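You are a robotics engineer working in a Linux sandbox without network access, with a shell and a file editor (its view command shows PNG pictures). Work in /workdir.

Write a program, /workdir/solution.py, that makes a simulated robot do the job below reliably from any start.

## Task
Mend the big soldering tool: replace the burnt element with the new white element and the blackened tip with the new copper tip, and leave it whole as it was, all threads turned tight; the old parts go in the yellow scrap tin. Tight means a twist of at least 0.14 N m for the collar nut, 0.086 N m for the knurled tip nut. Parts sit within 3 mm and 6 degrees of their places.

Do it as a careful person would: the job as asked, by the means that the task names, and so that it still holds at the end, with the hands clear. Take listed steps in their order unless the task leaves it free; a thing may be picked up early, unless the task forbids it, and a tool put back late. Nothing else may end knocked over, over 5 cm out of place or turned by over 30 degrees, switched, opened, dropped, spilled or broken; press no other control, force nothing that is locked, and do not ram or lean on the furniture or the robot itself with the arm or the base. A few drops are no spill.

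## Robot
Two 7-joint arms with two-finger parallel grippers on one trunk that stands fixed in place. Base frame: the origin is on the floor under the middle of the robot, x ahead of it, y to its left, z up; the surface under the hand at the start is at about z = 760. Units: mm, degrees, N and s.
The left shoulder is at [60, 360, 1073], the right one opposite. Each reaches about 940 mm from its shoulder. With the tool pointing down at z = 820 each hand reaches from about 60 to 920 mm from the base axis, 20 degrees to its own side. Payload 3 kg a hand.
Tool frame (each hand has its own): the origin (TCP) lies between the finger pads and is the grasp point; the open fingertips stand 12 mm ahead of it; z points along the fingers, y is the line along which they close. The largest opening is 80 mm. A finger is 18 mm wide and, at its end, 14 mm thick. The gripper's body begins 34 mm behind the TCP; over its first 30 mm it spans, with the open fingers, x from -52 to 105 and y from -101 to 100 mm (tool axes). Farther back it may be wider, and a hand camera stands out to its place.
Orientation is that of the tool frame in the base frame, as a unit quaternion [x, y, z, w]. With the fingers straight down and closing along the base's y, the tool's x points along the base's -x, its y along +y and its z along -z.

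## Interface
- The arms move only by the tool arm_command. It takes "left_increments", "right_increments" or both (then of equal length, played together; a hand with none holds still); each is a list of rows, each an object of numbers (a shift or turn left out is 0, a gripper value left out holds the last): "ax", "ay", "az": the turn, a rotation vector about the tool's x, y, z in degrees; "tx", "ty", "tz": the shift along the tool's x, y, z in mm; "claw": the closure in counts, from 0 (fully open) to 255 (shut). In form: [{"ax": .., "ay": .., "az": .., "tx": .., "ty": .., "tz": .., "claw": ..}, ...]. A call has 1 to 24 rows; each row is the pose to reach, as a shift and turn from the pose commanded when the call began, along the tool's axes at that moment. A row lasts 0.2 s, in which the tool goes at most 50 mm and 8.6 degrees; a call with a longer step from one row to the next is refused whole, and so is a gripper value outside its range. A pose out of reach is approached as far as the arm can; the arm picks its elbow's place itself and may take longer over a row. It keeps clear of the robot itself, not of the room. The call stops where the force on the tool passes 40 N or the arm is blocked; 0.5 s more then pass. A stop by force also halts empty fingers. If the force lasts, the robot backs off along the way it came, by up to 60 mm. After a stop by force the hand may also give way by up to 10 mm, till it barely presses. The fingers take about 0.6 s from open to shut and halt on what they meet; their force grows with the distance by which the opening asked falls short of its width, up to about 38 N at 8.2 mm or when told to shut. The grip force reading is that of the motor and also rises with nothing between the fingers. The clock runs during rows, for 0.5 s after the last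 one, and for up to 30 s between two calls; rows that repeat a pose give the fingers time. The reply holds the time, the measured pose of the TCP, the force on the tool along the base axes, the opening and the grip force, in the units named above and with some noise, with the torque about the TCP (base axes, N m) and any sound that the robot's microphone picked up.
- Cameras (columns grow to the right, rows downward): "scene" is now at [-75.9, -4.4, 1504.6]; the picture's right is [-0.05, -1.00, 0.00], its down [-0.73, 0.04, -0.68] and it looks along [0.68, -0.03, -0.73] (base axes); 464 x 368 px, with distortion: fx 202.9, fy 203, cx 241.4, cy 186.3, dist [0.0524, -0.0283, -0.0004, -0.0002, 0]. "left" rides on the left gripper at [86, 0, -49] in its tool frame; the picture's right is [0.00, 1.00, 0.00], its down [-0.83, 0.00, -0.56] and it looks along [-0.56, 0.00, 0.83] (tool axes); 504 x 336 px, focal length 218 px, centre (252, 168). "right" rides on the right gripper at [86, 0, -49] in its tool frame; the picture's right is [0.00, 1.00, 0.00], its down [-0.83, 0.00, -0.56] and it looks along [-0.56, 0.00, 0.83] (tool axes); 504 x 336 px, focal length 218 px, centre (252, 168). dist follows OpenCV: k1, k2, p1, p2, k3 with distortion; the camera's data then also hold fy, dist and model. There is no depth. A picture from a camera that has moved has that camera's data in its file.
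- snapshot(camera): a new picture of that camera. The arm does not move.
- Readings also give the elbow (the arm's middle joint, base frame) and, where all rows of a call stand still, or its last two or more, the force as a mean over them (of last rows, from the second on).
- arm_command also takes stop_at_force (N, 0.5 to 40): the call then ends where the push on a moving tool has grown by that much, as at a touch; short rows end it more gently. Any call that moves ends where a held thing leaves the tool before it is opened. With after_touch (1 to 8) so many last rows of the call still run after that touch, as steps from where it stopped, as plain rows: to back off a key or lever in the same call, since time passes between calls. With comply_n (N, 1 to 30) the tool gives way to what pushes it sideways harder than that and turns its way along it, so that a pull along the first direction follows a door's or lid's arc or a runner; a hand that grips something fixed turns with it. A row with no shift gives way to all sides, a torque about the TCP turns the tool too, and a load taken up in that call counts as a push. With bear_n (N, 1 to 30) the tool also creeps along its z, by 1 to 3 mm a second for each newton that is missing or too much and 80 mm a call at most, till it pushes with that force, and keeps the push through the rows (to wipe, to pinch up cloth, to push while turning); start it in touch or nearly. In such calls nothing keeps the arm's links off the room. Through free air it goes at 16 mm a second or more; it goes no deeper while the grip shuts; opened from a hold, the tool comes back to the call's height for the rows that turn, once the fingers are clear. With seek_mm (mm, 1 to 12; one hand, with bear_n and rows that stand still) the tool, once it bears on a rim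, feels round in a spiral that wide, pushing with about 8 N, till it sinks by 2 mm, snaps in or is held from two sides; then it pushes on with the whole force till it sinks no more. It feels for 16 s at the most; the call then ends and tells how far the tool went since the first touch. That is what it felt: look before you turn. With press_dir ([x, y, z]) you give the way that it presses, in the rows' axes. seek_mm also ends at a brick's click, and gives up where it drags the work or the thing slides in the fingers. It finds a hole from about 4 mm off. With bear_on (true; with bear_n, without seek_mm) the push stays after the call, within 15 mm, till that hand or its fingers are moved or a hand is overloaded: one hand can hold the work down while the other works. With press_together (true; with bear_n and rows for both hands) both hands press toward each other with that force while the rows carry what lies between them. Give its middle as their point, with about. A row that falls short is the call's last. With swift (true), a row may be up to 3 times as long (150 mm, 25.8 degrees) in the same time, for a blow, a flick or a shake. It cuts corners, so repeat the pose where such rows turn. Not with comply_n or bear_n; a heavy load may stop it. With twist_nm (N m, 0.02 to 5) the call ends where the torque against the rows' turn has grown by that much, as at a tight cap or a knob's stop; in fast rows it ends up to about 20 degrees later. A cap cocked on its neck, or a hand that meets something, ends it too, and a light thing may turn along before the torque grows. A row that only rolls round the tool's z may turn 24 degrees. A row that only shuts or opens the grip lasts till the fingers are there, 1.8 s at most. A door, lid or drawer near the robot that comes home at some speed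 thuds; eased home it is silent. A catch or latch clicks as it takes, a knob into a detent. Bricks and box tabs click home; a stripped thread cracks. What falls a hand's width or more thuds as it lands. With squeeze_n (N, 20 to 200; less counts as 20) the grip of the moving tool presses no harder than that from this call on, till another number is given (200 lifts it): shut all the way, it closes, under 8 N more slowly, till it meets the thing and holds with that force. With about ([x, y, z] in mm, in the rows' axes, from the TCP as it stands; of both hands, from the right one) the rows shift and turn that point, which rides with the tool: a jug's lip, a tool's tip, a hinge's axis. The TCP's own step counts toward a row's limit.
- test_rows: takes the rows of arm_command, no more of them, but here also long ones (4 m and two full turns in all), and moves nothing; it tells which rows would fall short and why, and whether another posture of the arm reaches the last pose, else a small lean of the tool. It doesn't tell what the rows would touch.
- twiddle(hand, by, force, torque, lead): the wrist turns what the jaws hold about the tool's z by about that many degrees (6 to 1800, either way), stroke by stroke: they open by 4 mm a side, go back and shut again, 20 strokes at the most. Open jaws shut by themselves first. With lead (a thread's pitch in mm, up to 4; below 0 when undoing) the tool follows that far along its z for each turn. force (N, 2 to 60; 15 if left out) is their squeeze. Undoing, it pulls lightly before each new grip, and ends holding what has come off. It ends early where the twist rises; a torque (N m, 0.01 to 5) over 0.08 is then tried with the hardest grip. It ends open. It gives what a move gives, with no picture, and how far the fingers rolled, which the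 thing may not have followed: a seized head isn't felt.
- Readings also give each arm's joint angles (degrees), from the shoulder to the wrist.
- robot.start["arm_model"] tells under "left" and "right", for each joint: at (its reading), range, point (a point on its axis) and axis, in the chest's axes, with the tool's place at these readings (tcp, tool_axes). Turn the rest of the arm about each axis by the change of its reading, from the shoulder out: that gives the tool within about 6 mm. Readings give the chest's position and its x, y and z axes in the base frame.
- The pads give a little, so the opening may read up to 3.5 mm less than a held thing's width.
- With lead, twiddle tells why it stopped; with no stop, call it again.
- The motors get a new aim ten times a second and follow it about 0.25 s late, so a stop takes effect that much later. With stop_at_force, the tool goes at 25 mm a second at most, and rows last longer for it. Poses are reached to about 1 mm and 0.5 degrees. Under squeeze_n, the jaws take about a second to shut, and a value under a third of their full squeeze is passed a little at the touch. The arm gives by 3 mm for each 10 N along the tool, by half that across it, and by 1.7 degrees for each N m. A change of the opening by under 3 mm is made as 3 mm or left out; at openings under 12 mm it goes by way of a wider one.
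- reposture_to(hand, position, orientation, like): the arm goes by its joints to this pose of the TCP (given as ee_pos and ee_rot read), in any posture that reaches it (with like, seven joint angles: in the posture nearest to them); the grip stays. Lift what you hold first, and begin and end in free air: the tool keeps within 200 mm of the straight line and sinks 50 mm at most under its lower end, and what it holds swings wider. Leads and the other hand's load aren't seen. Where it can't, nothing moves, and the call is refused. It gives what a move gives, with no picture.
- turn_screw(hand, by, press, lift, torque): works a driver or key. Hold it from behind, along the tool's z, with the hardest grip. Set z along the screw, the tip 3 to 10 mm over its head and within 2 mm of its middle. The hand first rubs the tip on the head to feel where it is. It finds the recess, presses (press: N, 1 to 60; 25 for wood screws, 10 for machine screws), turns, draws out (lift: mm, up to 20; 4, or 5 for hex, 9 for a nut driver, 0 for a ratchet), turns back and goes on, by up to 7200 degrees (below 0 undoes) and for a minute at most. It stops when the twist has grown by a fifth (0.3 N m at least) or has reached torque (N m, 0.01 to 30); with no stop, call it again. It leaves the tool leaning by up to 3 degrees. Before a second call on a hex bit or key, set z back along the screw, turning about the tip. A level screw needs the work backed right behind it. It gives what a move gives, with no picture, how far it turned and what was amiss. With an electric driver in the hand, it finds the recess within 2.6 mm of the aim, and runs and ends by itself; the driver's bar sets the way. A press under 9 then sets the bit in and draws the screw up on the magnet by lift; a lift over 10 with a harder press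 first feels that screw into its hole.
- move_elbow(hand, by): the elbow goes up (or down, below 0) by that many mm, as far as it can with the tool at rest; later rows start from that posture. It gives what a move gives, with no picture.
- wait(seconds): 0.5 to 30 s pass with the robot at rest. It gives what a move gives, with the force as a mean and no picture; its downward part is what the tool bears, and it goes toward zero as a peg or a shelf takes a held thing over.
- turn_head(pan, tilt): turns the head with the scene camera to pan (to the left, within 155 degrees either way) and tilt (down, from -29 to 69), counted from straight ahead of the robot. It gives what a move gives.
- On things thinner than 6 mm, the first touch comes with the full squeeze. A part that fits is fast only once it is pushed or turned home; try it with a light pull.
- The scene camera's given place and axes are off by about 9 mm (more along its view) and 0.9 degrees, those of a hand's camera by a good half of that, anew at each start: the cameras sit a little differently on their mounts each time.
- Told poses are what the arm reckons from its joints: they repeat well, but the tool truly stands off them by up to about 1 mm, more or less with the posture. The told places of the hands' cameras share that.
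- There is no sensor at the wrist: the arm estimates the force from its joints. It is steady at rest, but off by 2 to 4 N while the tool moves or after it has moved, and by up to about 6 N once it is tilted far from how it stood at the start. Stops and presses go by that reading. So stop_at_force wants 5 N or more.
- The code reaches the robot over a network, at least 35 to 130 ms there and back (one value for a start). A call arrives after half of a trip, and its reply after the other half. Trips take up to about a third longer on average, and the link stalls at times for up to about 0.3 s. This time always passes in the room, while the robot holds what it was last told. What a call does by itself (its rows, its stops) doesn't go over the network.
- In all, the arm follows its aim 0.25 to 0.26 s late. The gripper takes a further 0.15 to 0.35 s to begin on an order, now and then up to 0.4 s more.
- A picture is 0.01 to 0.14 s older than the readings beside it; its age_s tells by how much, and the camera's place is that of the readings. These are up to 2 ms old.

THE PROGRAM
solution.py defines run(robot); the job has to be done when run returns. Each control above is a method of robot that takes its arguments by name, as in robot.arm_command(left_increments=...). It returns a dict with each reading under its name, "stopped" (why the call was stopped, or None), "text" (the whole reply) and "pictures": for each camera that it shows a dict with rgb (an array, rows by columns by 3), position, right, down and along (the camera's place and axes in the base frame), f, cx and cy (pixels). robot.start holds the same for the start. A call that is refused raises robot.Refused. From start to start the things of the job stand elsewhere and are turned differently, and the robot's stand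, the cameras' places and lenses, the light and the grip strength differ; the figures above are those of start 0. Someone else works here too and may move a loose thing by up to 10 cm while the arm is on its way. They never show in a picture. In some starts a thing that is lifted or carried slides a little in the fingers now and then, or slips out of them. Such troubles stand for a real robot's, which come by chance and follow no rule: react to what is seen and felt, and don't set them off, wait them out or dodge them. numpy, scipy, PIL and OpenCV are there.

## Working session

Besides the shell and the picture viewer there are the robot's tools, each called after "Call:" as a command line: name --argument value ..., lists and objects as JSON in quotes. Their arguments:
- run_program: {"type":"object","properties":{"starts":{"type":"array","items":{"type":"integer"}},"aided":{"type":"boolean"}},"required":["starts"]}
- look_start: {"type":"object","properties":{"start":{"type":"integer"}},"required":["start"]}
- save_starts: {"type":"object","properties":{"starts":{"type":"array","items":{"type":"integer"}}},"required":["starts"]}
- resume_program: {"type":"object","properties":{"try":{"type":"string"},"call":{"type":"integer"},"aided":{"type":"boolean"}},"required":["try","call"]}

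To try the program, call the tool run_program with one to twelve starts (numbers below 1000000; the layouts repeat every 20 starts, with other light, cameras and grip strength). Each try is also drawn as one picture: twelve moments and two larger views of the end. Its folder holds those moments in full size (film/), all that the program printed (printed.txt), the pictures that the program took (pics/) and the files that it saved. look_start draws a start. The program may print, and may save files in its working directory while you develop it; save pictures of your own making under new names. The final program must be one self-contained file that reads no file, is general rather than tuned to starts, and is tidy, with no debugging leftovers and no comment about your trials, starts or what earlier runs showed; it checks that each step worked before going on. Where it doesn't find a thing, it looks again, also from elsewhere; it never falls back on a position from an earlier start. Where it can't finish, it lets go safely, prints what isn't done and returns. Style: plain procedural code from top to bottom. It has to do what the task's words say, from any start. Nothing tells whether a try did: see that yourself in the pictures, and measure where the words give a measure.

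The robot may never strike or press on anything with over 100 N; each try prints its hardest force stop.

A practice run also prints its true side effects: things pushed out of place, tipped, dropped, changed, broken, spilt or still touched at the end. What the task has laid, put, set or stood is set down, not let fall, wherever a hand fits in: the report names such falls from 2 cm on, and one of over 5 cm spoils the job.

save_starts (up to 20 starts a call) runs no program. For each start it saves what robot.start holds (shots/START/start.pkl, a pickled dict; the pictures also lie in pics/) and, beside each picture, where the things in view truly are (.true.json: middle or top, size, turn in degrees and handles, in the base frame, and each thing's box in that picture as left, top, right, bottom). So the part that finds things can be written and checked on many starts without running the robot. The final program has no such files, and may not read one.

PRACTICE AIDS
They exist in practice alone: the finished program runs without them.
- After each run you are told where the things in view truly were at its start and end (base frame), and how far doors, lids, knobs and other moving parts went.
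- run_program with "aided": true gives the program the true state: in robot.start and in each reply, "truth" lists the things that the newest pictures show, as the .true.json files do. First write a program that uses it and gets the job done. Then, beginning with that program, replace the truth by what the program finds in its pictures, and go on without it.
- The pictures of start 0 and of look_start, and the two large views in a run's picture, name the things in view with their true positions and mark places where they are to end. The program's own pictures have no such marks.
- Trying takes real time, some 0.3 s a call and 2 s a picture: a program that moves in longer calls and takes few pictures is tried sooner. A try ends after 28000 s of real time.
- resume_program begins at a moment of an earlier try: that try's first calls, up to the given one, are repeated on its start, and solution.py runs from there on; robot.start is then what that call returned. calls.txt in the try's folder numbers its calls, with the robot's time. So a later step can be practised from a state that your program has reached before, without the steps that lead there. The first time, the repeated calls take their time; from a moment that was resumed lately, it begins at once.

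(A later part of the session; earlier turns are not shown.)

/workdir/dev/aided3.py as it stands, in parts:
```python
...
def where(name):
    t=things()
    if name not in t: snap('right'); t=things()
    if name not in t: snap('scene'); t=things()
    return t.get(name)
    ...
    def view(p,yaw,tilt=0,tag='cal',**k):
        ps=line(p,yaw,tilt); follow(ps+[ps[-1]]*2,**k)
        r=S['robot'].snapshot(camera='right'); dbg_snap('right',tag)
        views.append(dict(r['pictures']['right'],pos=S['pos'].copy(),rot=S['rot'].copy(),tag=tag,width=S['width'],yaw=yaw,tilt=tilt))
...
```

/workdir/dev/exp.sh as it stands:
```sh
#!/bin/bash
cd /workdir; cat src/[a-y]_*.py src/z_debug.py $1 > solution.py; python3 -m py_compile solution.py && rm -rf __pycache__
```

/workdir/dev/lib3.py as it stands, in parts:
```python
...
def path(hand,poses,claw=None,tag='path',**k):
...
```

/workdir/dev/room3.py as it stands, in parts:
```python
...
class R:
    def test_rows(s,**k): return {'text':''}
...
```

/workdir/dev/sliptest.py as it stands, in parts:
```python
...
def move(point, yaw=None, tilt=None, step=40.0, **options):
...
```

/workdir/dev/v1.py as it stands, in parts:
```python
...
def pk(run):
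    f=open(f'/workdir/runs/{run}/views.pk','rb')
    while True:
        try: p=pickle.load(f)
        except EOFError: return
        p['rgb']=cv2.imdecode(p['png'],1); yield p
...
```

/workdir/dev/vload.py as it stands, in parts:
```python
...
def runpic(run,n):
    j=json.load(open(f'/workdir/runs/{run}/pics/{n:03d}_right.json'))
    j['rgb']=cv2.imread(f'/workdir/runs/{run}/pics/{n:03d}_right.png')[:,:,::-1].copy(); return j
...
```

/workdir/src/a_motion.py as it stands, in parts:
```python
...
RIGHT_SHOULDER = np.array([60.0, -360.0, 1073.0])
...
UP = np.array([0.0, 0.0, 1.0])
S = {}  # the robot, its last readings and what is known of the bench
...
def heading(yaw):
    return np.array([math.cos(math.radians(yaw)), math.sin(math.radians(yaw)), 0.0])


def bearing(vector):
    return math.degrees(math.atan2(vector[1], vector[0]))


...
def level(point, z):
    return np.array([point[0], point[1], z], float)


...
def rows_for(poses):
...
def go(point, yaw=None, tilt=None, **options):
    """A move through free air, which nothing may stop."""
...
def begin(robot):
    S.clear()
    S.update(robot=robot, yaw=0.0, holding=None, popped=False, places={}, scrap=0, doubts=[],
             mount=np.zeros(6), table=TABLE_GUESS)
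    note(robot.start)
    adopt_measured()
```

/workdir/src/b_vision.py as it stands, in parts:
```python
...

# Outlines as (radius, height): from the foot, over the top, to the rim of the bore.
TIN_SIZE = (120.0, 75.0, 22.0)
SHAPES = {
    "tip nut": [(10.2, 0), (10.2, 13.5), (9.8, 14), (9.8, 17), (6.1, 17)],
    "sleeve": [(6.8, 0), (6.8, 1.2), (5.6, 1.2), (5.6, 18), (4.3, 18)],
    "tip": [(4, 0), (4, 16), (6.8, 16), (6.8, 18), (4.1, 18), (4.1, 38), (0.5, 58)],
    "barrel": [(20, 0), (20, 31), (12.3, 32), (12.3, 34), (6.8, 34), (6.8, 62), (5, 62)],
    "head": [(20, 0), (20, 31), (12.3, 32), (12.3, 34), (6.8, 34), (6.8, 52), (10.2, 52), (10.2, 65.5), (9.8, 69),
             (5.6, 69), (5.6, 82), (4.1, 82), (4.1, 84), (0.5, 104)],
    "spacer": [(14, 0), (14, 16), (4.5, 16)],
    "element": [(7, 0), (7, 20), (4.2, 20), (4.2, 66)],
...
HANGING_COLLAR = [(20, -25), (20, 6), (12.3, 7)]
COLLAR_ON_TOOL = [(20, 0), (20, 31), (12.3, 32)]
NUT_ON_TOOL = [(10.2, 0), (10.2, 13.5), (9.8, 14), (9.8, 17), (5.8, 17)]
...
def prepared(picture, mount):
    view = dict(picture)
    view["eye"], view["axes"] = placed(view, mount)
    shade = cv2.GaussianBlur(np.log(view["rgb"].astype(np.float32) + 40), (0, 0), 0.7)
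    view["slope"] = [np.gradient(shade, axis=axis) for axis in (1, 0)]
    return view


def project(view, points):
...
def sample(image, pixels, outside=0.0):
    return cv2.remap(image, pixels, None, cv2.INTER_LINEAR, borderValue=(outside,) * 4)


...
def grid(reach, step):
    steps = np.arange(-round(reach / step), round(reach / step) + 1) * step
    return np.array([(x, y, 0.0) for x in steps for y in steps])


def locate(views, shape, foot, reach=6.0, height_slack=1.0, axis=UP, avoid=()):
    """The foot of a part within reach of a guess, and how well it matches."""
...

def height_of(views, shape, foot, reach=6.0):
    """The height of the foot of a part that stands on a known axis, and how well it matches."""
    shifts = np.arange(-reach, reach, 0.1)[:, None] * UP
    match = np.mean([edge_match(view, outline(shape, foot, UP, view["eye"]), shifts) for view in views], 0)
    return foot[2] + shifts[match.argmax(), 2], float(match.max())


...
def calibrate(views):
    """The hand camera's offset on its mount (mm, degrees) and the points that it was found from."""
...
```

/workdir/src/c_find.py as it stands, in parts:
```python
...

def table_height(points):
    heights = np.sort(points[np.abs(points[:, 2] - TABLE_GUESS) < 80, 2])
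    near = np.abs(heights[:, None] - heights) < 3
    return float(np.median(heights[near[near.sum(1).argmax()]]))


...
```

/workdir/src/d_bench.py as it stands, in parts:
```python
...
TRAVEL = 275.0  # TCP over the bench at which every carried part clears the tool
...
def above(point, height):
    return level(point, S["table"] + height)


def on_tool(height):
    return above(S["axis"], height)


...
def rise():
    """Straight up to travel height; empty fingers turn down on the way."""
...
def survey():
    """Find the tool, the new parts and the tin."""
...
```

View /tmp/m.png

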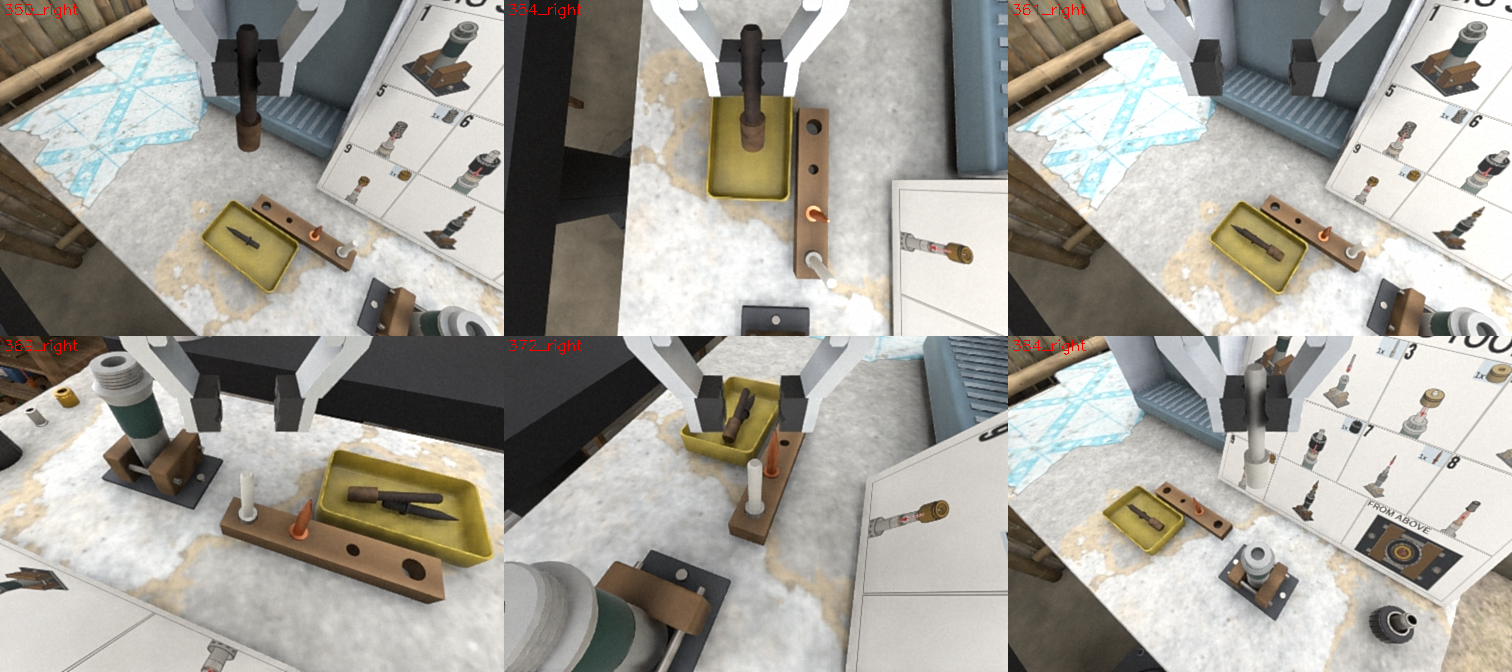

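```bash
cd /workdir; cat > dev/support.py <<'EOF'

# ---- practice experiment: lowest point of the hand at each tilt
def run(robot):
    begin(robot); survey()
    uv = lambda a, b: on_tool(0) + a * heading(S['ahead']) - b * heading(S['ahead'] + 90)
    print('table', S['table'], [(j.get('at'), j.get('range')) for j in robot.start['arm_model']['right']['joints']] if 'joints' in robot.start['arm_model']['right'] else '')
    spot = uv(-10, 150); yaw = S['ahead'] + 180
    for tilts, spot in (((0, -40, -50, -60, -70, -80), uv(0, 160)), ((20, 25, 30, 35, 40, 50), uv(-80, 160))):
        rise(); go(above(spot, TRAVEL), yaw, 0, opening=30)
        for t in tilts:
            s, c = math.sin(math.radians(t)), math.cos(math.radians(t))
            low = max(12 * c + 9 * abs(s), (105 * s if t > 0 else -52 * s) - 34 * c)
            try:
                go(above(spot, low + 60), yaw, t); go(above(spot, low + 10), yaw, t)
                why = move(above(spot, max(low - 35, 5)), step=1, stop_at_force=5)
                print('tilt', t, 'model %.1f' % low, 'touch %.1f' % (S['pos'][2] - 760), S['force'], S['reply']['right_moment'], np.round(S['reply']['right_joint angles']), bool(why))
                go(above(spot, low + 60))
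            except GiveUp as e:
                print('tilt', t, e); break
    rise()
    for rel in (-170, -150, -130, -110, 200):
        y = bearing(spot - RIGHT_SHOULDER) + rel
        route = [(above(spot, TRAVEL), S['yaw'] + (y - S['yaw']) * k, 0) for k in (0.25, 0.5, 0.75, 1)] + [(above(spot, 16), y, 20)]
        print(rel, robot.test_rows(right_increments=rows_for(route))['text'][:200])
EOF
dev/exp.sh dev/support.py; sed -n 1,30p dev/kin.py; cat dev/v1.py | head -30; cat dev/lib.py
```

```text
import numpy as np,pickle,math
from scipy.spatial.transform import Rotation as Rot
np.set_printoptions(precision=1,suppress=True,linewidth=200)
def rod(a,t):
    K=np.array([[0,-a[2],a[1]],[a[2],0,-a[0]],[-a[1],a[0],0]]);return np.eye(3)+math.sin(t)*K+(1-math.cos(t))*K@K
class Arm:
    def __init__(s,m,chest):
        s.at=np.array(m['at']);s.rng=np.array(m['range']);s.pt=np.array(m['point'])+chest;s.ax=np.array(m['axis']);s.ax/=np.linalg.norm(s.ax,axis=1)[:,None]
        s.tcp=np.array(m['tcp'])+chest;s.R=np.array(m['tool_axes']).T
    def fk(s,q):
        R=np.eye(3);t=np.zeros(3);P=[];A=[]
        for i in range(7):
            P.append(R@s.pt[i]+t);A.append(R@s.ax[i])
            Q=rod(s.ax[i],math.radians(q[i]-s.at[i]));t=R@(s.pt[i]-Q@s.pt[i])+t;R=R@Q
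        return R@s.tcp+t,R@s.R,np.array(P),np.array(A)
    def ik(s,p,R,q,w=0.0,n=60,ref=None):
        q=np.array(q,float);mid=s.rng.mean(1);half=(s.rng[:,1]-s.rng[:,0])/2
        for it in range(n):
            x,X,P,A=s.fk(q)
            e=np.r_[(p-x)/300,Rot.from_matrix(R@X.T).as_rotvec()]
            J=np.vstack([np.cross(A,x-P).T/300,A.T])
            Ji=J.T@np.linalg.inv(J@J.T+1e-3*np.eye(6))
            g=-w*((q-mid)/half)**5 if ref is None else -w*np.radians(q-ref)
            d=Ji@e+(np.eye(7)-Ji@J)@g*(it<n-8)
            d*=min(1,.4/max(1e-9,np.abs(d).max()))
            q=np.clip(q+np.degrees(d),s.rng[:,0],s.rng[:,1])
        return q,np.linalg.norm(e)
def down(yaw,tilt=0):
    return Rot.from_euler('z',yaw,degrees=True).as_matrix()@Rot.from_euler('y',-tilt,degrees=True).as_matrix()@np.diag([-1.,1,-1])
d=pickle.load(open('/workdir/shots/2/start.pkl','rb'))
from lib import *
import collections
def pk(run):
    f=open(f'/workdir/runs/{run}/views.pk','rb')
    while True:
        try: p=pickle.load(f)
        except EOFError: return
        p['rgb']=cv2.imdecode(p['png'],1); yield p
def tin_filling(view, tin, yaw):
    spots = grid(50, 2.0)
    spots = spots[np.abs(spots[:, 1]) <= 28]
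    floor = tin + 8 * UP + spots[:, :1] * heading(yaw) + spots[:, 1:2] * heading(yaw + 90)
    y = sample(yellowness(view), project(view, floor[None]))[0]
    return 4 * np.sum(y < 0.5 * np.percentile(y, 75)), round(float(np.percentile(y,75)),2)
if __name__=='__main__':
  D=collections.defaultdict(list)
  for d in sorted(glob.glob('/workdir/runs/02[45]*')):
    run=os.path.basename(d); o=[]
    for p in pk(run):
        s=p['S']
        if 'check_hold' in p['who']:
            v=prepared(p,s['mount']); n=s['holding']
            sh={'barrel':HANGING_BARREL,'new element':SHAPES['element'],'new tip':SHAPES['tip']}.get(n) or SHAPES[n]
            ft=s['pos']+s['rot']@s['held foot']
            z,m=height_of([v],sh,ft,14); z0,m0=height_of([v],sh,ft,2)
            D[n].append('%.1f/%.2f'%(z-ft[2],m)+('' if abs(z-ft[2])<2 else '(%.2f)'%m0))
        if 'find_tin' in p['who']:
            v=prepared(p,s['mount']); t,y,m=spot_tin([v],level(s['tin'],s['table']),130); o.append((tin_filling(v,t,y),round(m,2)))
    print(run,*o)
  for k,v in D.items(): print(k,*v)
import sys,re,os,time
sys.path.insert(0,'/workdir/dev')
from vload import views as calviews,STARTS,mont,runpic,pickle,glob,json
for _f in sorted(glob.glob('/workdir/src/[a-c]_*.py')): exec(open(_f).read())
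np.set_printoptions(precision=2,suppress=True,linewidth=200)
def runviews(run):
    "hand pictures of an aided run with the truth at that time"
    T={};out=[];pend=None
    for l in open(f'/workdir/runs/{run}/log.txt'):
        if l.startswith('      T '):
            for m in re.finditer(r'(\S+):(-?\d+),(-?\d+),(-?\d+)-(-?\d+)/(-?\d+)/(-?\d+)',l): T[m[1]]=tuple(map(int,m.groups()[1:]))
            if pend is not None: pend['truth']=dict(T)
            pend=None
        elif ' snap right' in l: pend=dict(truth=dict(T),last=last); out.append(pend)
        elif re.match(r'\d+ \S+ p ',l): last=l.strip(); pend=None
    ns=sorted(int(os.path.basename(f)[:3]) for f in glob.glob(f'/workdir/runs/{run}/pics/*_right.png'))[1:]
    return [dict(runpic(run,n),n=n,**o) for n,o in zip(ns,out)]
def draw(view,shape,foot,axis=UP,k=5,half=45,col=(255,0,0)):
    pts,_=outline(shape,foot,axis,view['eye']); q=project(view,pts); c=np.round((q.min(0)+q.max(0))/2).astype(int)
    im=cv2.copyMakeBorder(view['rgb'],200,200,200,200,0)[c[1]+200-half:c[1]+200+half,c[0]+200-half:c[0]+200+half]
    im=cv2.resize(im,None,fx=k,fy=k,interpolation=cv2.INTER_CUBIC)
    for p in q: cv2.circle(im,tuple(np.round((p-c+half+.5)*k-.5).astype(int).tolist()),1,col,-1)
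    return im[::-1,::-1].copy()
```

Call:
run_program --starts '[4]' --aided true

```text
start 4: the program ran to its end; ended at 146 s after 95 calls; force stops 0; side effects: none; picture: runs/047_start4/film.png
truly, at the start (base frame, mm): steel barrel middle [601.0, -106.0, 907.0], turned -135.0 degrees; vented heat shield middle [601.0, -106.0, 894.0], turned -135.0 degrees; copper tip middle [721.0, -28.0, 790.0], turned 45.0 degrees; tip sleeve middle [601.0, -106.0, 949.0], turned -135.0 degrees; white element middle [693.0, -57.0, 793.0], turned 45.0 degrees; collar nut middle [601.0, -106.0, 867.0], turned -135.0 degrees; knurled tip nut middle [601.0, -106.0, 936.0], turned -135.0 degrees; blackened tip middle [601.0, -106.0, 951.0], turned -135.0 degrees; scrap top [660.0, 35.0, 764.0], turned 151.0 degrees; dispenser cold tap lever middle [938.0, -54.0, 1021.0], turned to -0.0 degrees (shut 0.0, open 25.0); dispenser hot tap lever middle [1015.0, 24.0, 1021.0], turned to -0.0 degrees (shut 0.0, open 25.0); yellow scrap tin middle [660.0, 35.0, 771.0], turned 151.0 degrees; soldering tool leaflet middle [726.0, -269.0, 888.0], turned -135.0 degrees
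truly, at the end (base frame, mm): steel barrel middle [601.0, -106.0, 907.0], turned -135.0 degrees; vented heat shield middle [601.0, -106.0, 894.0], turned -135.0 degrees; copper tip middle [721.0, -28.0, 790.0], turned 45.0 degrees; white element middle [693.0, -57.0, 793.0], turned 45.0 degrees; collar nut middle [601.0, -106.0, 867.0], turned -135.0 degrees; knurled tip nut middle [601.0, -106.0, 936.0], turned -135.0 degrees; scrap top [660.0, 35.0, 764.0], turned 151.0 degrees; soldering tool leaflet middle [726.0, -269.0, 888.0], turned -135.0 degrees; yellow scrap tin middle [660.0, 35.0, 771.0], turned 151.0 degrees
truly, parts that move: dispenser cold tap lever turns from 0 (shut) to 25 (open) degrees: -0 at the start, -0 to -0 on the way, -0 at the end; dispenser hot tap lever turns from 0 (shut) to 25 (open) degrees: -0 at the start, -0 to -0 on the way, -0 at the end
table 761.2235274795448 
tilt 0 model 12.0 touch 12.5 [ 0.6 -1.2  0. ] [0.12, 0.01, -0.01] [  10.   22.    6.  145.   -9.   13. -110.] True
tilt -40 model 15.0 touch 15.9 [ 0.1  1.1 -0.3] [0.02, -0.03, -0.1] [ 36.  24. -11. 140. -87.  33. -26.] True
tilt -50 model 18.0 touch 15.6 [ 0.9 -1.1 -0.1] [0.27, 0.01, -0.28] [ 39.  26.  -9. 140. -90.  44. -19.] True
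tilt -60 model 28.0 touch 23.4 [-0.5 -0.3  0.3] [0.18, -0.08, -0.3] [ 42.  28.  -7. 140. -90.  56. -15.] True
tilt -70 model 37.2 touch 34.0 [-0.4 -0.3 -2.2] [-0.09, -0.27, -0.29] [ 45.  30.  -6. 139. -90.  66. -12.] True
tilt -80 model 45.3 touch 44.2 [-2.  -0.1 -0.1] [0.11, -0.02, -0.28] [ 48.  34.  -5. 137. -89.  77. -10.] True
tilt 20 model 14.4 touch 15.3 [-0.6 -1.   1. ] [0.13, -0.12, 0.11] [  49.   23.  -22.  142.   53.   36. -155.] True
tilt 25 model 14.7 touch 15.5 [-0.7 -3.4  0.6] [0.24, -0.16, -0.06] [  47.   24.  -23.  140.   54.   42. -158.] True
tilt 30 model 23.1 touch 15.7 [ 0.9 -3.4  0.4] [0.16, 0.03, -0.03] [  45.   25.  -23.  138.   55.   48. -160.] True
tilt 35 model 32.4 touch 15.7 [-0.9 -1.8  2.9] [0.02, -0.26, 0.0] [  43.   26.  -23.  136.   56.   53. -162.] True
tilt 40 model 41.4 touch 23.9 [ 0.6 -0.8  0.8] [-0.14, 0.19, 0.23] [  41.   27.  -24.  134.   56.   59. -163.] True
tilt 50 model 58.6 touch 42.2 [-0.5 -1.3  1.7] [-0.16, -0.07, 0.09] [  37.   28.  -24.  130.   55.   72. -164.] True
-170 every row is in reach
-150 right hand would fall short: row 3 (row 3: joint 2, 7 at its end (1 is at the shoulder); short by 2.0 mm and 10.0 degrees; another posture of the arm reaches the last pose)
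-130 every row is in reach
-110 every row is in reach
200 every row is in reach
```

```bash
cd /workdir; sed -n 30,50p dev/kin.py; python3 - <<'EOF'
import pickle,numpy as np
d=pickle.load(open('/workdir/shots/2/start.pkl','rb'))
m=d['arm_model']['right']; print(m['range'])
EOF
grep -h "^[0-9]* \(settle\|lower\)<.*t-36" runs/044_start*/log.txt | awk '{print $4,$5,$6,$(NF-1),$NF}' | sort -u -k2,2 | head -20
```

```text
d=pickle.load(open('/workdir/shots/2/start.pkl','rb'))
ARM={h:Arm(d['arm_model'][h],np.array(d['chest position'])) for h in('left','right')}
[[-164.0, 164.0], [-99.0, 99.0], [-164.0, 164.0], [6.0, 174.0], [-164.0, 164.0], [-33.0, 179.0], [-209.0, 119.0]]
494.3,-70.3,899.9 y-10 t-36 J 7,27,22,110,12,74,33
303.1,-132.2,1033 y-40 t-36 J 5,-29,20,152,41,79,44
412.8,-215.2,802 y125 t-36 J 52,13,-21,152,-70,33,-28
448.3,-150,901.2 y35 t-36 J 14,18,16,121,-7,78,-0
358.5,-330.4,1034.6 y5 t-36 J 2,-17,4,141,1,92,-1
```

```bash
cd /workdir/dev; cat > v8.py <<'EOF'
from v1 import *
def mount_of(run):
    fs=sorted(int(os.path.basename(f).split('_')[0]) for f in glob.glob(f'/workdir/runs/{run}/pics/*_right.png'))[1:11]
    return calibrate([runpic(run,n) for n in fs])[0]
def crop(v,pt,half=40,k=4):
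    c=np.round(project(v,np.array(pt,float))).astype(int)
    if not(0<c[0]<504 and 0<c[1]<336): return None
    im=cv2.copyMakeBorder(v['rgb'],200,200,200,200,0)[c[1]+200-half:c[1]+200+half,c[0]+200-half:c[0]+200+half]
    return cv2.resize(im,None,fx=k,fy=k,interpolation=cv2.INTER_CUBIC)[::-1,::-1].copy()
if __name__=='__main__':
    ims=[]
    for run,nm in (('042_start121','knurled tip nut'),('036_start60','ceramic spacer'),('040_start87','ceramic spacer')):
        o=[]
        for p in pk(run):
            x=p['truth'].get(nm)
            if x and 60<x['tilt']<200 and x['n']==p['n']:
                v=prepared(p,p['S']['mount']); d=np.linalg.norm(v['eye']-x['centre']); im=crop(v,x['centre'],half=int(4200/d),k=1)
                if im is not None: o.append((d,p['n'],cv2.resize(im,(240,240),interpolation=cv2.INTER_CUBIC),x))
        o.sort(key=lambda e:e[0]); print(run,[(round(e[0]),e[1]) for e in o[:12]], o[0][3] if o else '')
        ims+=[e[2] for e in o[:12:2]]
    ims+=[ims[0]*0]*(-len(ims)%6)
    cv2.imwrite('/tmp/m.png',np.vstack([np.hstack(ims[i:i+6]) for i in range(0,len(ims),6)])[...,::-1])
EOF
python3 v8.py; grep -n "def runpic" -A8 vload.py
```

```text
042_start121 [(123, 157), (123, 181), (123, 225), (123, 315), (123, 205), (123, 245), (123, 302), (123, 170), (123, 289), (161, 269), (168, 154), (171, 286)] {'name': 'knurled tip nut', 'centre': [356.0, -129.0, 770.0], 'size': [21.0, 20.0, 17.0], 'yaw': -11.0, 'tilt': 90, 'foot_top_z': [757.0, 783.0], 'n': 157}
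036_start60 [(372, 436), (373, 302), (373, 309), (374, 295), (476, 387), (477, 380), (477, 328), (477, 429), (477, 422), (477, 347), (477, 403), (478, 364)] {'name': 'ceramic spacer', 'centre': [418.0, -161.0, 774.0], 'size': [30.0, 28.0, 16.0], 'yaw': 71.0, 'tilt': 90, 'foot_top_z': [756.0, 793.0], 'n': 436}
040_start87 [(181, 292), (317, 297), (317, 304), (318, 299), (319, 306), (343, 309), (352, 295), (352, 302), (358, 313), (467, 435), (467, 416), (468, 397)] {'name': 'ceramic spacer', 'centre': [455.0, -227.0, 774.0], 'size': [30.0, 28.0, 16.0], 'yaw': -33.0, 'tilt': 90, 'foot_top_z': [754.0, 794.0], 'n': 292}
19:def runpic(run,n):
20-    j=json.load(open(f'/workdir/runs/{run}/pics/{n:03d}_right.json'))
21-    j['rgb']=cv2.imread(f'/workdir/runs/{run}/pics/{n:03d}_right.png')[:,:,::-1].copy(); return j
22-def rect(v,p,z0,z1,half,k=8):
23-    "picture resampled on the upright plane through the axis"
24-    n=np.r_[v['C'][:2]-p[:2],0]; n/=np.linalg.norm(n); s=np.cross([0,0,1],n)
25-    a=np.arange(-half*k,half*k+1)/k; z=np.arange(z1*k,z0*k-1,-1)/k
26-    P=np.r_[p[:2],0]+a[None,:,None]*s+z[:,None,None]*np.array([0,0,1.])
27-    q=proj(v,P).astype(np.float32)
```

View /tmp/m.png

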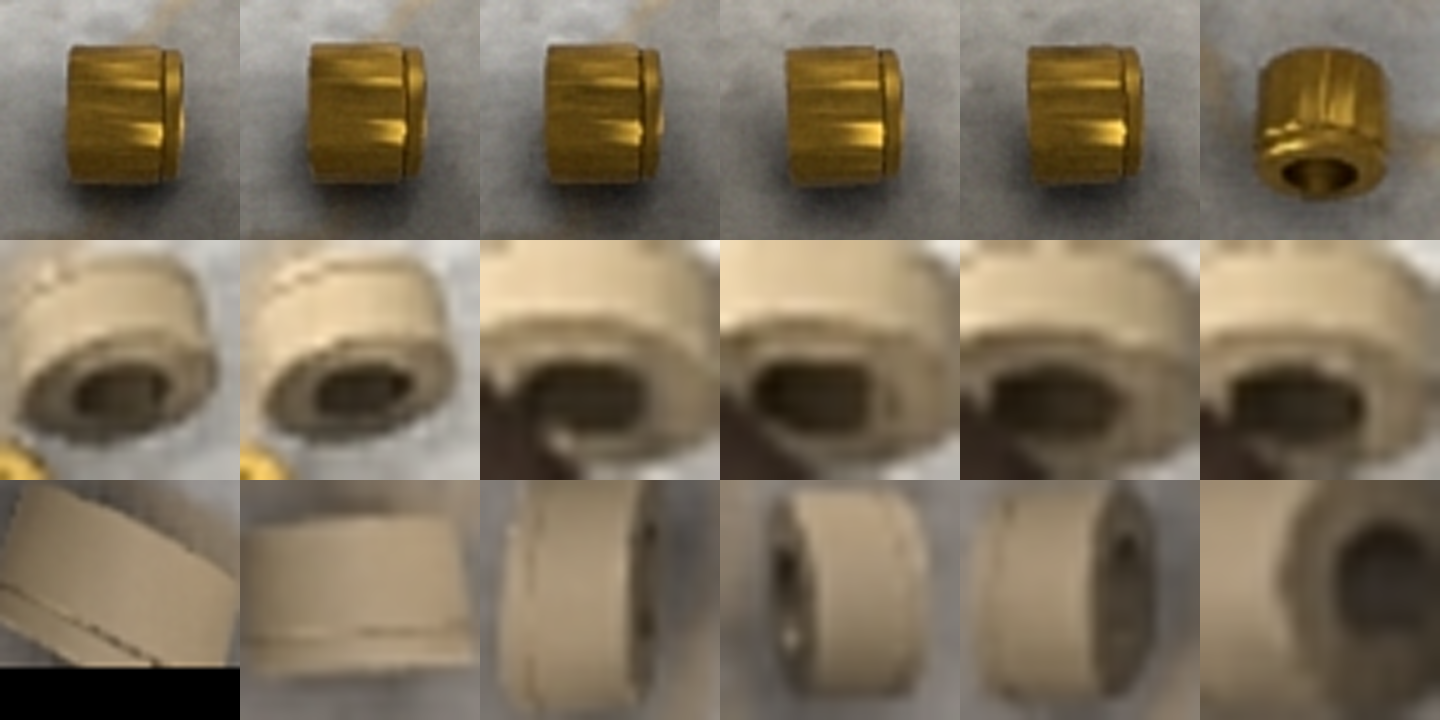

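```bash
cd /workdir/dev; nproc; cat > v9.py <<'EOF'
from v8 import *
SH=dict(SHAPES)
SH['tip nut']=[(7.2,0)]+SHAPES['tip nut']; SH['spacer']=[(7.3,0)]+SHAPES['spacer']; SH['sleeve']=[(4.3,0)]+SHAPES['sleeve']
SH['collar']=[(16,0),(20,0),(20,31),(12.5,32)]
SH['collar2']=[(16,0),(20,0),(20,31),(12.5,32),(6.8,32),(6.8,55)]
DIPS={"sleeve":4.0,"tip":7.7,"element":3.5}
def resting(shape, middle, yaw, dip):
    axis = math.cos(math.radians(dip)) * heading(yaw) - math.sin(math.radians(dip)) * UP
    height = max(radius * math.hypot(*axis[:2]) - along * axis[2] for radius, along in shape)
    return level(middle - axis * shape[-1][1] / 2, middle[2] + height), axis
def scan(views,key,around,reach,step):
    sh=SH[key]; out=[]; t=time.time()
    for yaw,dip in [(0,-90),(0,90)]+[(y,DIPS.get(key,0)) for y in range(0,360,step)]:
        foot,axis=resting(sh,np.array(around,float),yaw,dip)
        f,m=locate(views,sh,foot,reach,axis=axis); out.append((round(m,2),yaw,dip,np.round(f+axis*sh[-1][1]/2,1)))
    print(key,reach,'%.0fs'%(time.time()-t),'UP',out[0][0],out[0][3],'DOWN',out[1][0],out[1][3])
    for o in sorted(out[2:],key=lambda o:-o[0])[:5]: print('    ',*o)
if __name__=='__main__':
    m=mount_of('046_start204'); V=lambda *ns:[prepared(runpic(run,n),m) for n in ns]; run='046_start204'
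    scan(V(595,597,599),'tip nut',(405,-104,760),75,20)
    scan(V(589,592),'tip nut',(405,-104,760),8,15)
    scan(V(543,546),'tip nut',(431,-191,760),8,15)
    run='046_start201'; m=mount_of(run)
    scan(V(482,484,486),'collar',(407,-223,760),75,20)
    scan(V(482,484,486),'collar2',(407,-223,760),75,20)
    run='046_start210'; m=mount_of(run)
    scan(V(469,471,473),'collar',(442,-188,760),75,20)
    scan(V(469,471,473),'collar2',(442,-188,760),75,20)
    scan(V(469,471,473),'sleeve',(392,-152,760),75,20)
EOF
python3 v9.py
```

```text
2
tip nut 75 14s UP 0.34 [ 411.2 -102.2  768.1] DOWN 0.39 [ 410.2 -101.6  769.1]
     0.26 160 0 [ 409.5 -101.1  771. ]
     0.25 340 0 [ 410.1 -100.9  771.2]
     0.21 240 0 [ 409.8 -104.1  770.3]
     0.2 60 0 [ 410.8 -101.2  770.7]
     0.2 80 0 [ 409.8 -100.3  770.5]
tip nut 8 1s UP 0.2 [ 409.2 -101.7  769.8] DOWN 0.25 [ 409.5 -101.9  768.9]
     0.36 150 0 [ 410.2 -100.4  771. ]
     0.31 330 0 [ 410.6 -101.2  771.8]
     0.25 345 0 [ 412.2 -101.9  769.8]
     0.23 75 0 [ 409.8 -100.   769.3]
     0.23 165 0 [ 409.6 -100.4  771.3]
tip nut 8 1s UP 0.47 [ 430.6 -192.1  768.8] DOWN 0.43 [ 430.2 -192.1  768.5]
     0.25 0 0 [ 428.4 -193.   770.6]
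     0.25 15 0 [ 430.3 -193.5  769.6]
     0.25 330 0 [ 430.6 -192.6  768.2]
     0.24 75 0 [ 430.9 -191.5  769.5]
     0.24 90 0 [ 430.4 -190.9  769. ]
collar 75 16s UP 0.26 [ 427.7 -177.6  775. ] DOWN 0.26 [ 427.5 -178.   774.9]
     0.35 60 0 [ 425.7 -182.3  779.5]
     0.33 240 0 [ 425.4 -184.3  779.4]
     0.28 80 0 [ 425.1 -183.8  779.8]
     0.27 340 0 [ 426.5 -183.7  780.2]
     0.26 40 0 [ 462.9 -295.9  780. ]
collar2 75 21s UP 0.21 [ 486.6 -268.8  787.9] DOWN 0.21 [ 479.7 -265.1  787.5]
     0.29 60 0 [ 431.  -172.1  780. ]
     0.22 240 0 [ 419.8 -193.9  779.6]
     0.21 80 0 [ 426.5 -172.3  780. ]
     0.19 40 0 [ 472.7 -287.6  780.5]
     0.17 220 0 [ 454.6 -302.5  780.3]
collar 75 16s UP 0.21 [ 398.4 -165.8  775.3] DOWN 0.21 [ 396.  -164.2  775.7]
     0.3 140 0 [ 400.5 -164.4  780.3]
     0.27 320 0 [ 401.6 -166.   780.4]
     0.25 40 0 [ 497.3 -260.   780.1]
     0.22 220 0 [ 496.8 -259.8  780.4]
     0.22 240 0 [ 400. -168.  781.]
collar2 75 20s UP 0.2 [ 521.1 -232.5  788.1] DOWN 0.21 [ 406.7 -168.6  785.8]
     0.24 140 0 [ 391.7 -156.9  779.9]
     0.19 320 0 [ 411.1 -173.1  780. ]
     0.18 160 0 [ 390.4 -161.5  780.4]
     0.17 40 0 [ 506.7 -252.   780.3]
     0.16 220 0 [ 488.4 -266.7  780.2]
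sleeve 75 11s UP 0.38 [ 362.2 -119.7  768.9] DOWN 0.5 [ 362.  -119.4  768.9]
     0.27 240 4.0 [ 405.4 -153.3  766.5]
     0.26 60 4.0 [ 390.8 -173.4  766.7]
     0.26 180 4.0 [ 375.7 -120.3  766.3]
     0.24 140 4.0 [ 362.  -119.1  766.4]
     0.23 120 4.0 [ 362.4 -119.   765.9]
```

```bash
cd /workdir/dev; cat > v10.py <<'EOF'
from v8 import *
import warnings; warnings.simplefilter('ignore')
def flattened(view, places):
    shade = np.log(view["rgb"].astype(np.float32) + 30)
    detail = cv2.GaussianBlur(shade, (0, 0), 1.0) - cv2.GaussianBlur(shade, (0, 0), 12)
    detail[int(view["cy"]) + 56:, 130:-130] = np.nan
    return sample(detail, project(view, places), np.nan)
def news(before, now, around, reach):
    side = 2 * round(reach / 2) + 1
    places = (grid(reach, 2.0) + around).reshape(side, side, 3)
    old, new = ([flattened(view, places) for view in views] for views in (before, now))
    usual = np.nanmedian(old, axis=0)
    def unlike(flats):
        return np.array([cv2.GaussianBlur(np.abs(flat - usual).mean(2), (0, 0), 2) for flat in flats])
    a = np.nanmin(unlike(new), axis=0); b = np.nanmedian(unlike(old), axis=0)
    return places, usual, a, b, np.sum(~np.isnan(np.array(old)[..., 0]), 0), new
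if __name__=='__main__':
    rows=[]
    for run,ns,c in (('046_start204',(564,566,568),(431,-191,760)),('046_start201',(482,484,486),(407,-223,760)),('046_start210',(469,471,473),(442,-188,760)),('046_start210',(484,486,488),(530,-35,760))):
        m=mount_of(run); fs=sorted(int(os.path.basename(f).split('_')[0]) for f in glob.glob(f'/workdir/runs/{run}/pics/*_right.png'))[1:11]
        V=lambda ns:[prepared(runpic(run,n),m) for n in ns]
        P,u,a,b,n,new=news(V(fs),V(ns),np.array(c,float),270)
        g=lambda x,k:np.repeat(np.clip(np.nan_to_num(x)*k,0,255)[...,None],3,2)
        s=np.nan_to_num(a-2*b,nan=-1); s[n<3]=-1
        rows.append(np.hstack([np.clip(np.nan_to_num(u)*250+128,0,255),np.clip(np.nan_to_num(new[0])*250+128,0,255),g(n,25),g(a,1000),g(s,1500)]))
        o=[]
        for _ in range(6):
            p=P.reshape(-1,3)[s.argmax()]; o.append('%d,%d:%.3f'%(p[0],p[1],s.max())); s[np.linalg.norm(P-p,axis=2)<30]=-1
        print(run,*o)
    cv2.imwrite('/tmp/m.png',np.vstack(rows).astype(np.uint8)[...,::-1])
EOF
python3 v10.py
```

```text
046_start204 701,-287:0.597 637,-271:0.556 559,-353:0.512 663,37:0.401 671,-285:0.374 553,-415:0.365
046_start201 323,-149:0.565 525,-229:0.552 455,-315:0.495 615,-147:0.473 487,-423:0.457 221,-383:0.415
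046_start210 562,-194:0.543 356,-112:0.541 650,-112:0.511 520,-388:0.458 712,-260:0.438 494,-282:0.411
046_start210 348,-121:0.618 774,-153:0.600 380,-153:0.476 412,-165:0.404 570,103:0.392 350,-165:0.300
```

View /tmp/m.png

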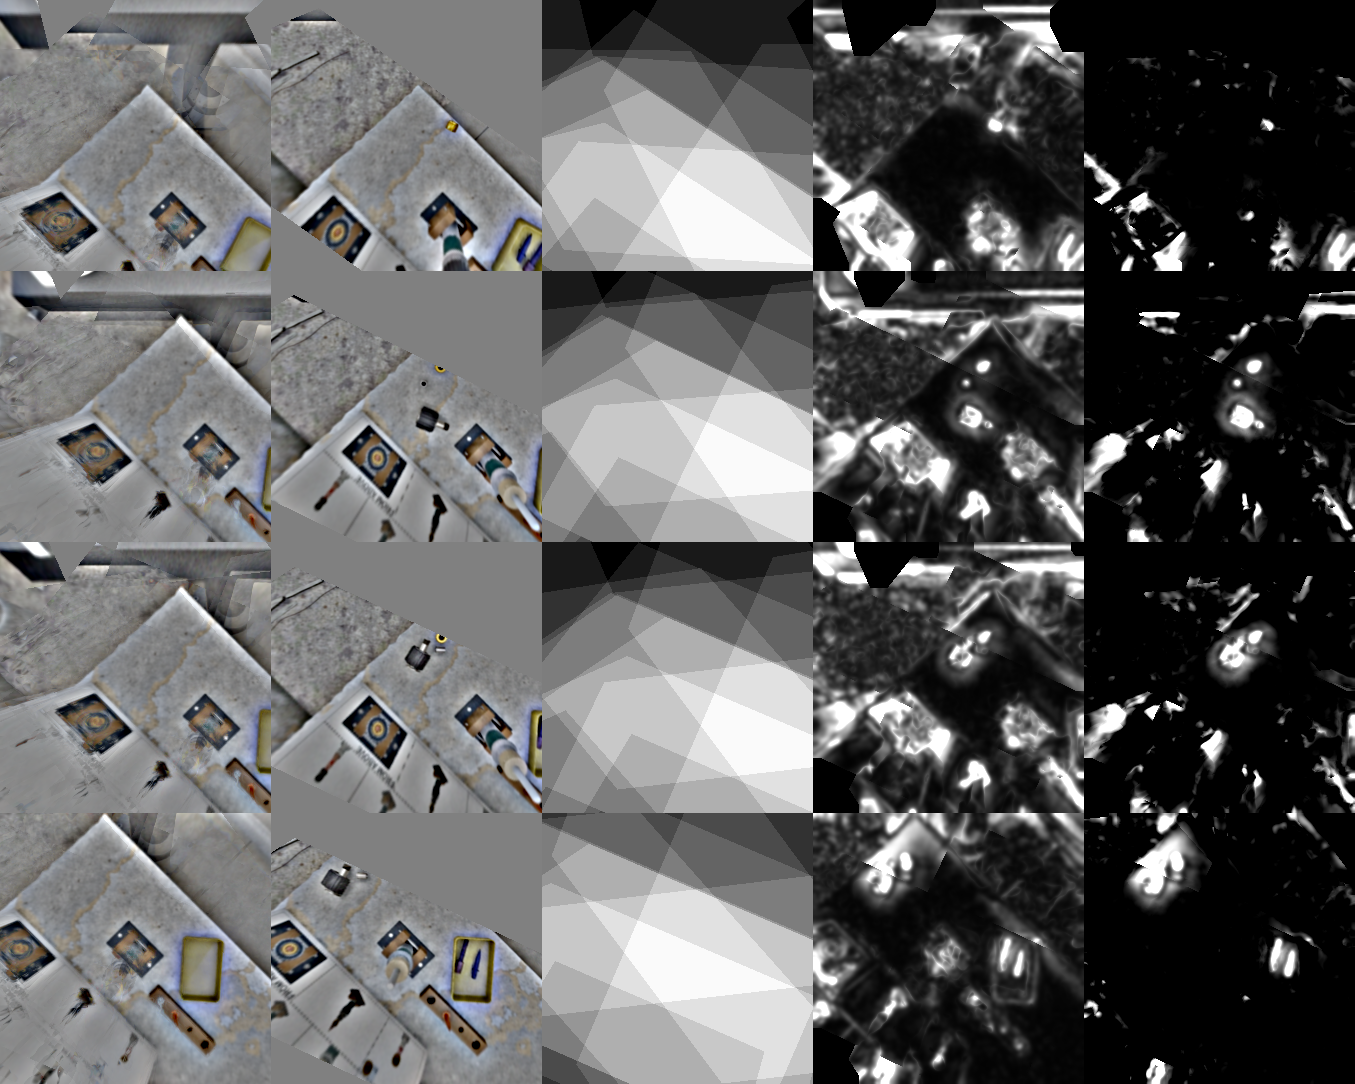

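```bash
cd /workdir; cp -r src old/src_046; python3 - <<'EOF'
p='src/b_vision.py'; s=open(p).read()
s=s.replace('"tip nut": [(10.2, 0),','"tip nut": [(7.2, 0), (10.2, 0),')
s=s.replace('"sleeve": [(6.8, 0),','"sleeve": [(4.3, 0), (6.8, 0),')
s=s.replace('"spacer": [(14, 0),','"spacer": [(7.3, 0), (14, 0),')
s=s.replace("# Outlines as (radius, height): from the foot, over the top, to the rim of the bore.\nTIN_SIZE = (120.0, 75.0, 22.0)\n",
 "TIN_SIZE = (120.0, 75.0, 22.0)\n# Outlines as (radius, height): from the foot, over the top, to the rim of the bore.\n")
s=s.replace("COLLAR_ON_TOOL = ","LYING_COLLAR = [(16, 0), (20, 0), (20, 31), (12.3, 32), (6.8, 32), (6.8, 52)]\nCOLLAR_ON_TOOL = ")
s=s.replace('''def height_of(views,''','''def resting(shape, middle, yaw, dip):
    """Foot and axis of a part that rests on the bench at middle, its top towards yaw and dipping by that angle."""
    axis = math.cos(math.radians(dip)) * heading(yaw) - math.sin(math.radians(dip)) * UP
    height = max(radius * math.hypot(*axis[:2]) - along * axis[2] for radius, along in shape)
    return level(middle - axis * shape[-1][1] / 2, middle[2] + height), axis


def height_of(views,''')
open(p,'w').write(s)
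p='src/c_find.py'; s=open(p).read()
s=s.replace('''def table_height(points):''','''def flattened(view, places):
    """What the picture shows at those places, less its broad shading and the fingers."""
    shade = np.log(view["rgb"].astype(np.float32) + 30)
    detail = cv2.GaussianBlur(shade, (0, 0), 1.0) - cv2.GaussianBlur(shade, (0, 0), 6)
    detail[int(view["cy"]) + 56:, 130:-130] = np.nan
    return np.ma.masked_invalid(sample(detail, project(view, places), np.nan))


def spot_changes(before, now, around, reach):
    """The places on the bench top where the pictures show something new, clearest first."""
    side = 2 * round(reach / 2) + 1
    places = (grid(reach, 2.0) + around).reshape(side, side, 3)
    old, new = (np.ma.stack([flattened(view, places) for view in views]) for views in (before, now))
    usual = np.ma.median(old, axis=0)
    noise = np.where(old.count(0)[..., 0] >= 3, np.ma.median(abs(old - usual).mean(3), axis=0).filled(1), 1)
    change = abs(new - usual).mean(3).min(0).filled(0)
    change = cv2.GaussianBlur(change, (0, 0), 2.0) - 2 * cv2.GaussianBlur(noise, (0, 0), 2.0)
    peaks = (change > 0.01) & (change == cv2.dilate(change, np.ones((13, 13))))
    log("CHANGES", *["%d,%d:%.3f" % (*p[:2], c) for p, c in sorted(zip(places[peaks], change[peaks]), key=lambda e: -e[1])[:12]])  #DBG
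    return places[peaks][np.argsort(-change[peaks])]


def table_height(points):''')
open(p,'w').write(s)
EOF
cd dev; cat > v11.py <<'EOF'
from v8 import *
import lib; lib.log=print
for run,ns,c,ax in (('046_start204',(564,566,568),(431,-191,760),(601,-106)),('046_start201',(482,484,486),(407,-223,760),(495,-71)),('046_start210',(469,471,473),(442,-188,760),(530,-35)),('046_start210',(484,486,488),(530,-35,760),(530,-35))):
    m=mount_of(run); fs=sorted(int(os.path.basename(f).split('_')[0]) for f in glob.glob(f'/workdir/runs/{run}/pics/*_right.png'))[1:11]
    V=lambda ns:[prepared(runpic(run,n),m) for n in ns]
    t=time.time(); P=spot_changes(V(fs),V(ns),np.array(c,float),200); d=P[:,:2]-ax; u=d@heading(-45)[:2]
    print(run,'%.1fs'%(time.time()-t),[tuple(map(int,p[:2])) for p,uu,dd in zip(P,u,d) if uu<105 and np.hypot(*dd)>45])
EOF
python3 v11.py
```

```text
CHANGES 553,-345:0.227 575,-347:0.174 631,-265:0.151 603,-295:0.092 627,-69:0.068 273,-179:0.066 631,-51:0.057 417,-105:0.052 409,-87:0.045 631,-287:0.036 359,-329:0.025 375,9:0.018
046_start204 0.3s [(627, -69), (273, -179), (631, -51), (417, -105), (409, -87), (359, -329), (375, 9), (301, -115), (503, -351)]
CHANGES 487,-423:0.311 525,-229:0.252 323,-149:0.244 563,-237:0.196 255,-173:0.166 225,-361:0.111 591,-385:0.101 449,-173:0.097 423,-161:0.094 445,-141:0.092 211,-43:0.091 451,-381:0.086
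046_start201 0.3s [(323, -149), (255, -173), (225, -361), (449, -173), (423, -161), (445, -141), (211, -43), (223, -337), (361, -189), (223, -307), (235, -267), (589, -23), (213, -23), (297, -213), (257, -113), (237, -385), (541, -47), (257, -291), (527, -23), (273, -221)]
CHANGES 520,-388:0.298 356,-112:0.248 560,-194:0.201 596,-202:0.190 414,-154:0.126 376,-148:0.120 242,-216:0.083 242,-230:0.081 398,-180:0.081 504,-278:0.073 622,12:0.066 528,-66:0.064
046_start210 0.3s [(356, -112), (414, -154), (376, -148), (242, -216), (242, -230), (398, -180), (622, 12), (276, -144), (282, -270), (318, -40), (328, -174), (294, -246), (574, -12), (558, 12), (304, -198)]
CHANGES 348,-123:0.515 348,-163:0.198 572,103:0.184 540,77:0.182 546,109:0.175 394,-155:0.162 384,-193:0.130 414,-177:0.116 672,-235:0.052 630,17:0.035 694,-235:0.019 348,155:0.011
046_start210 0.3s [(348, -123), (348, -163), (572, 103), (540, 77), (546, 109), (394, -155), (384, -193), (414, -177), (630, 17), (348, 155), (406, 91)]
```

```bash
cd /workdir/dev; cat > v11.py <<'EOF'
from v8 import *
def maps(before, now, around, reach):
    side = 2 * round(reach / 2) + 1
    places = (grid(reach, 2.0) + around).reshape(side, side, 3)
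    old, new = (np.ma.stack([flattened(view, places) for view in views]) for views in (before, now))
    usual = np.ma.median(old, axis=0)
    noise, change = (abs(flats - usual).mean(3) for flats in (old, new))
    noise = cv2.GaussianBlur(np.where(noise.count(0) >= 3, noise.mean(0).filled(1), 1), (0, 0), 2.0)
    change = cv2.GaussianBlur(change.min(0).filled(0), (0, 0), 2.0)
    return places, noise, change
rows=[]
for run,ns,c,ax in (('046_start204',(564,566,568),(431,-191,760),(601,-106)),('046_start201',(482,484,486),(407,-223,760),(495,-71)),('046_start210',(469,471,473),(442,-188,760),(530,-35)),('046_start210',(484,486,488),(530,-35,760),(530,-35))):
    m=mount_of(run); fs=sorted(int(os.path.basename(f).split('_')[0]) for f in glob.glob(f'/workdir/runs/{run}/pics/*_right.png'))[1:11]
    V=lambda ns:[prepared(runpic(run,n),m) for n in ns]
    P,n,ch=maps(V(fs),V(ns),np.array(c,float),270)
    g=lambda x,k:cv2.applyColorMap(np.clip(x*k,0,255).astype(np.uint8),cv2.COLORMAP_JET)
    lo=np.percentile(n,10); print(run,lo)
    count,lab,st,_=cv2.connectedComponentsWithStats((n<1.8*lo).astype(np.uint8)); top=(lab==1+st[1:,4].argmax()).astype(np.uint8)
    top=cv2.dilate(top,np.ones((9,9)))
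    rows.append(np.hstack([g(n,255/0.05),g(ch,255/0.2),g(top,200),g((ch-n)*top,255/0.2)]))
cv2.imwrite('/tmp/m.png',np.vstack(rows))
EOF
python3 v11.py
```

```text
046_start204 0.006376132368719566
046_start201 0.007462220105159645
046_start210 0.00935516427871852
046_start210 0.005706218209657524
```

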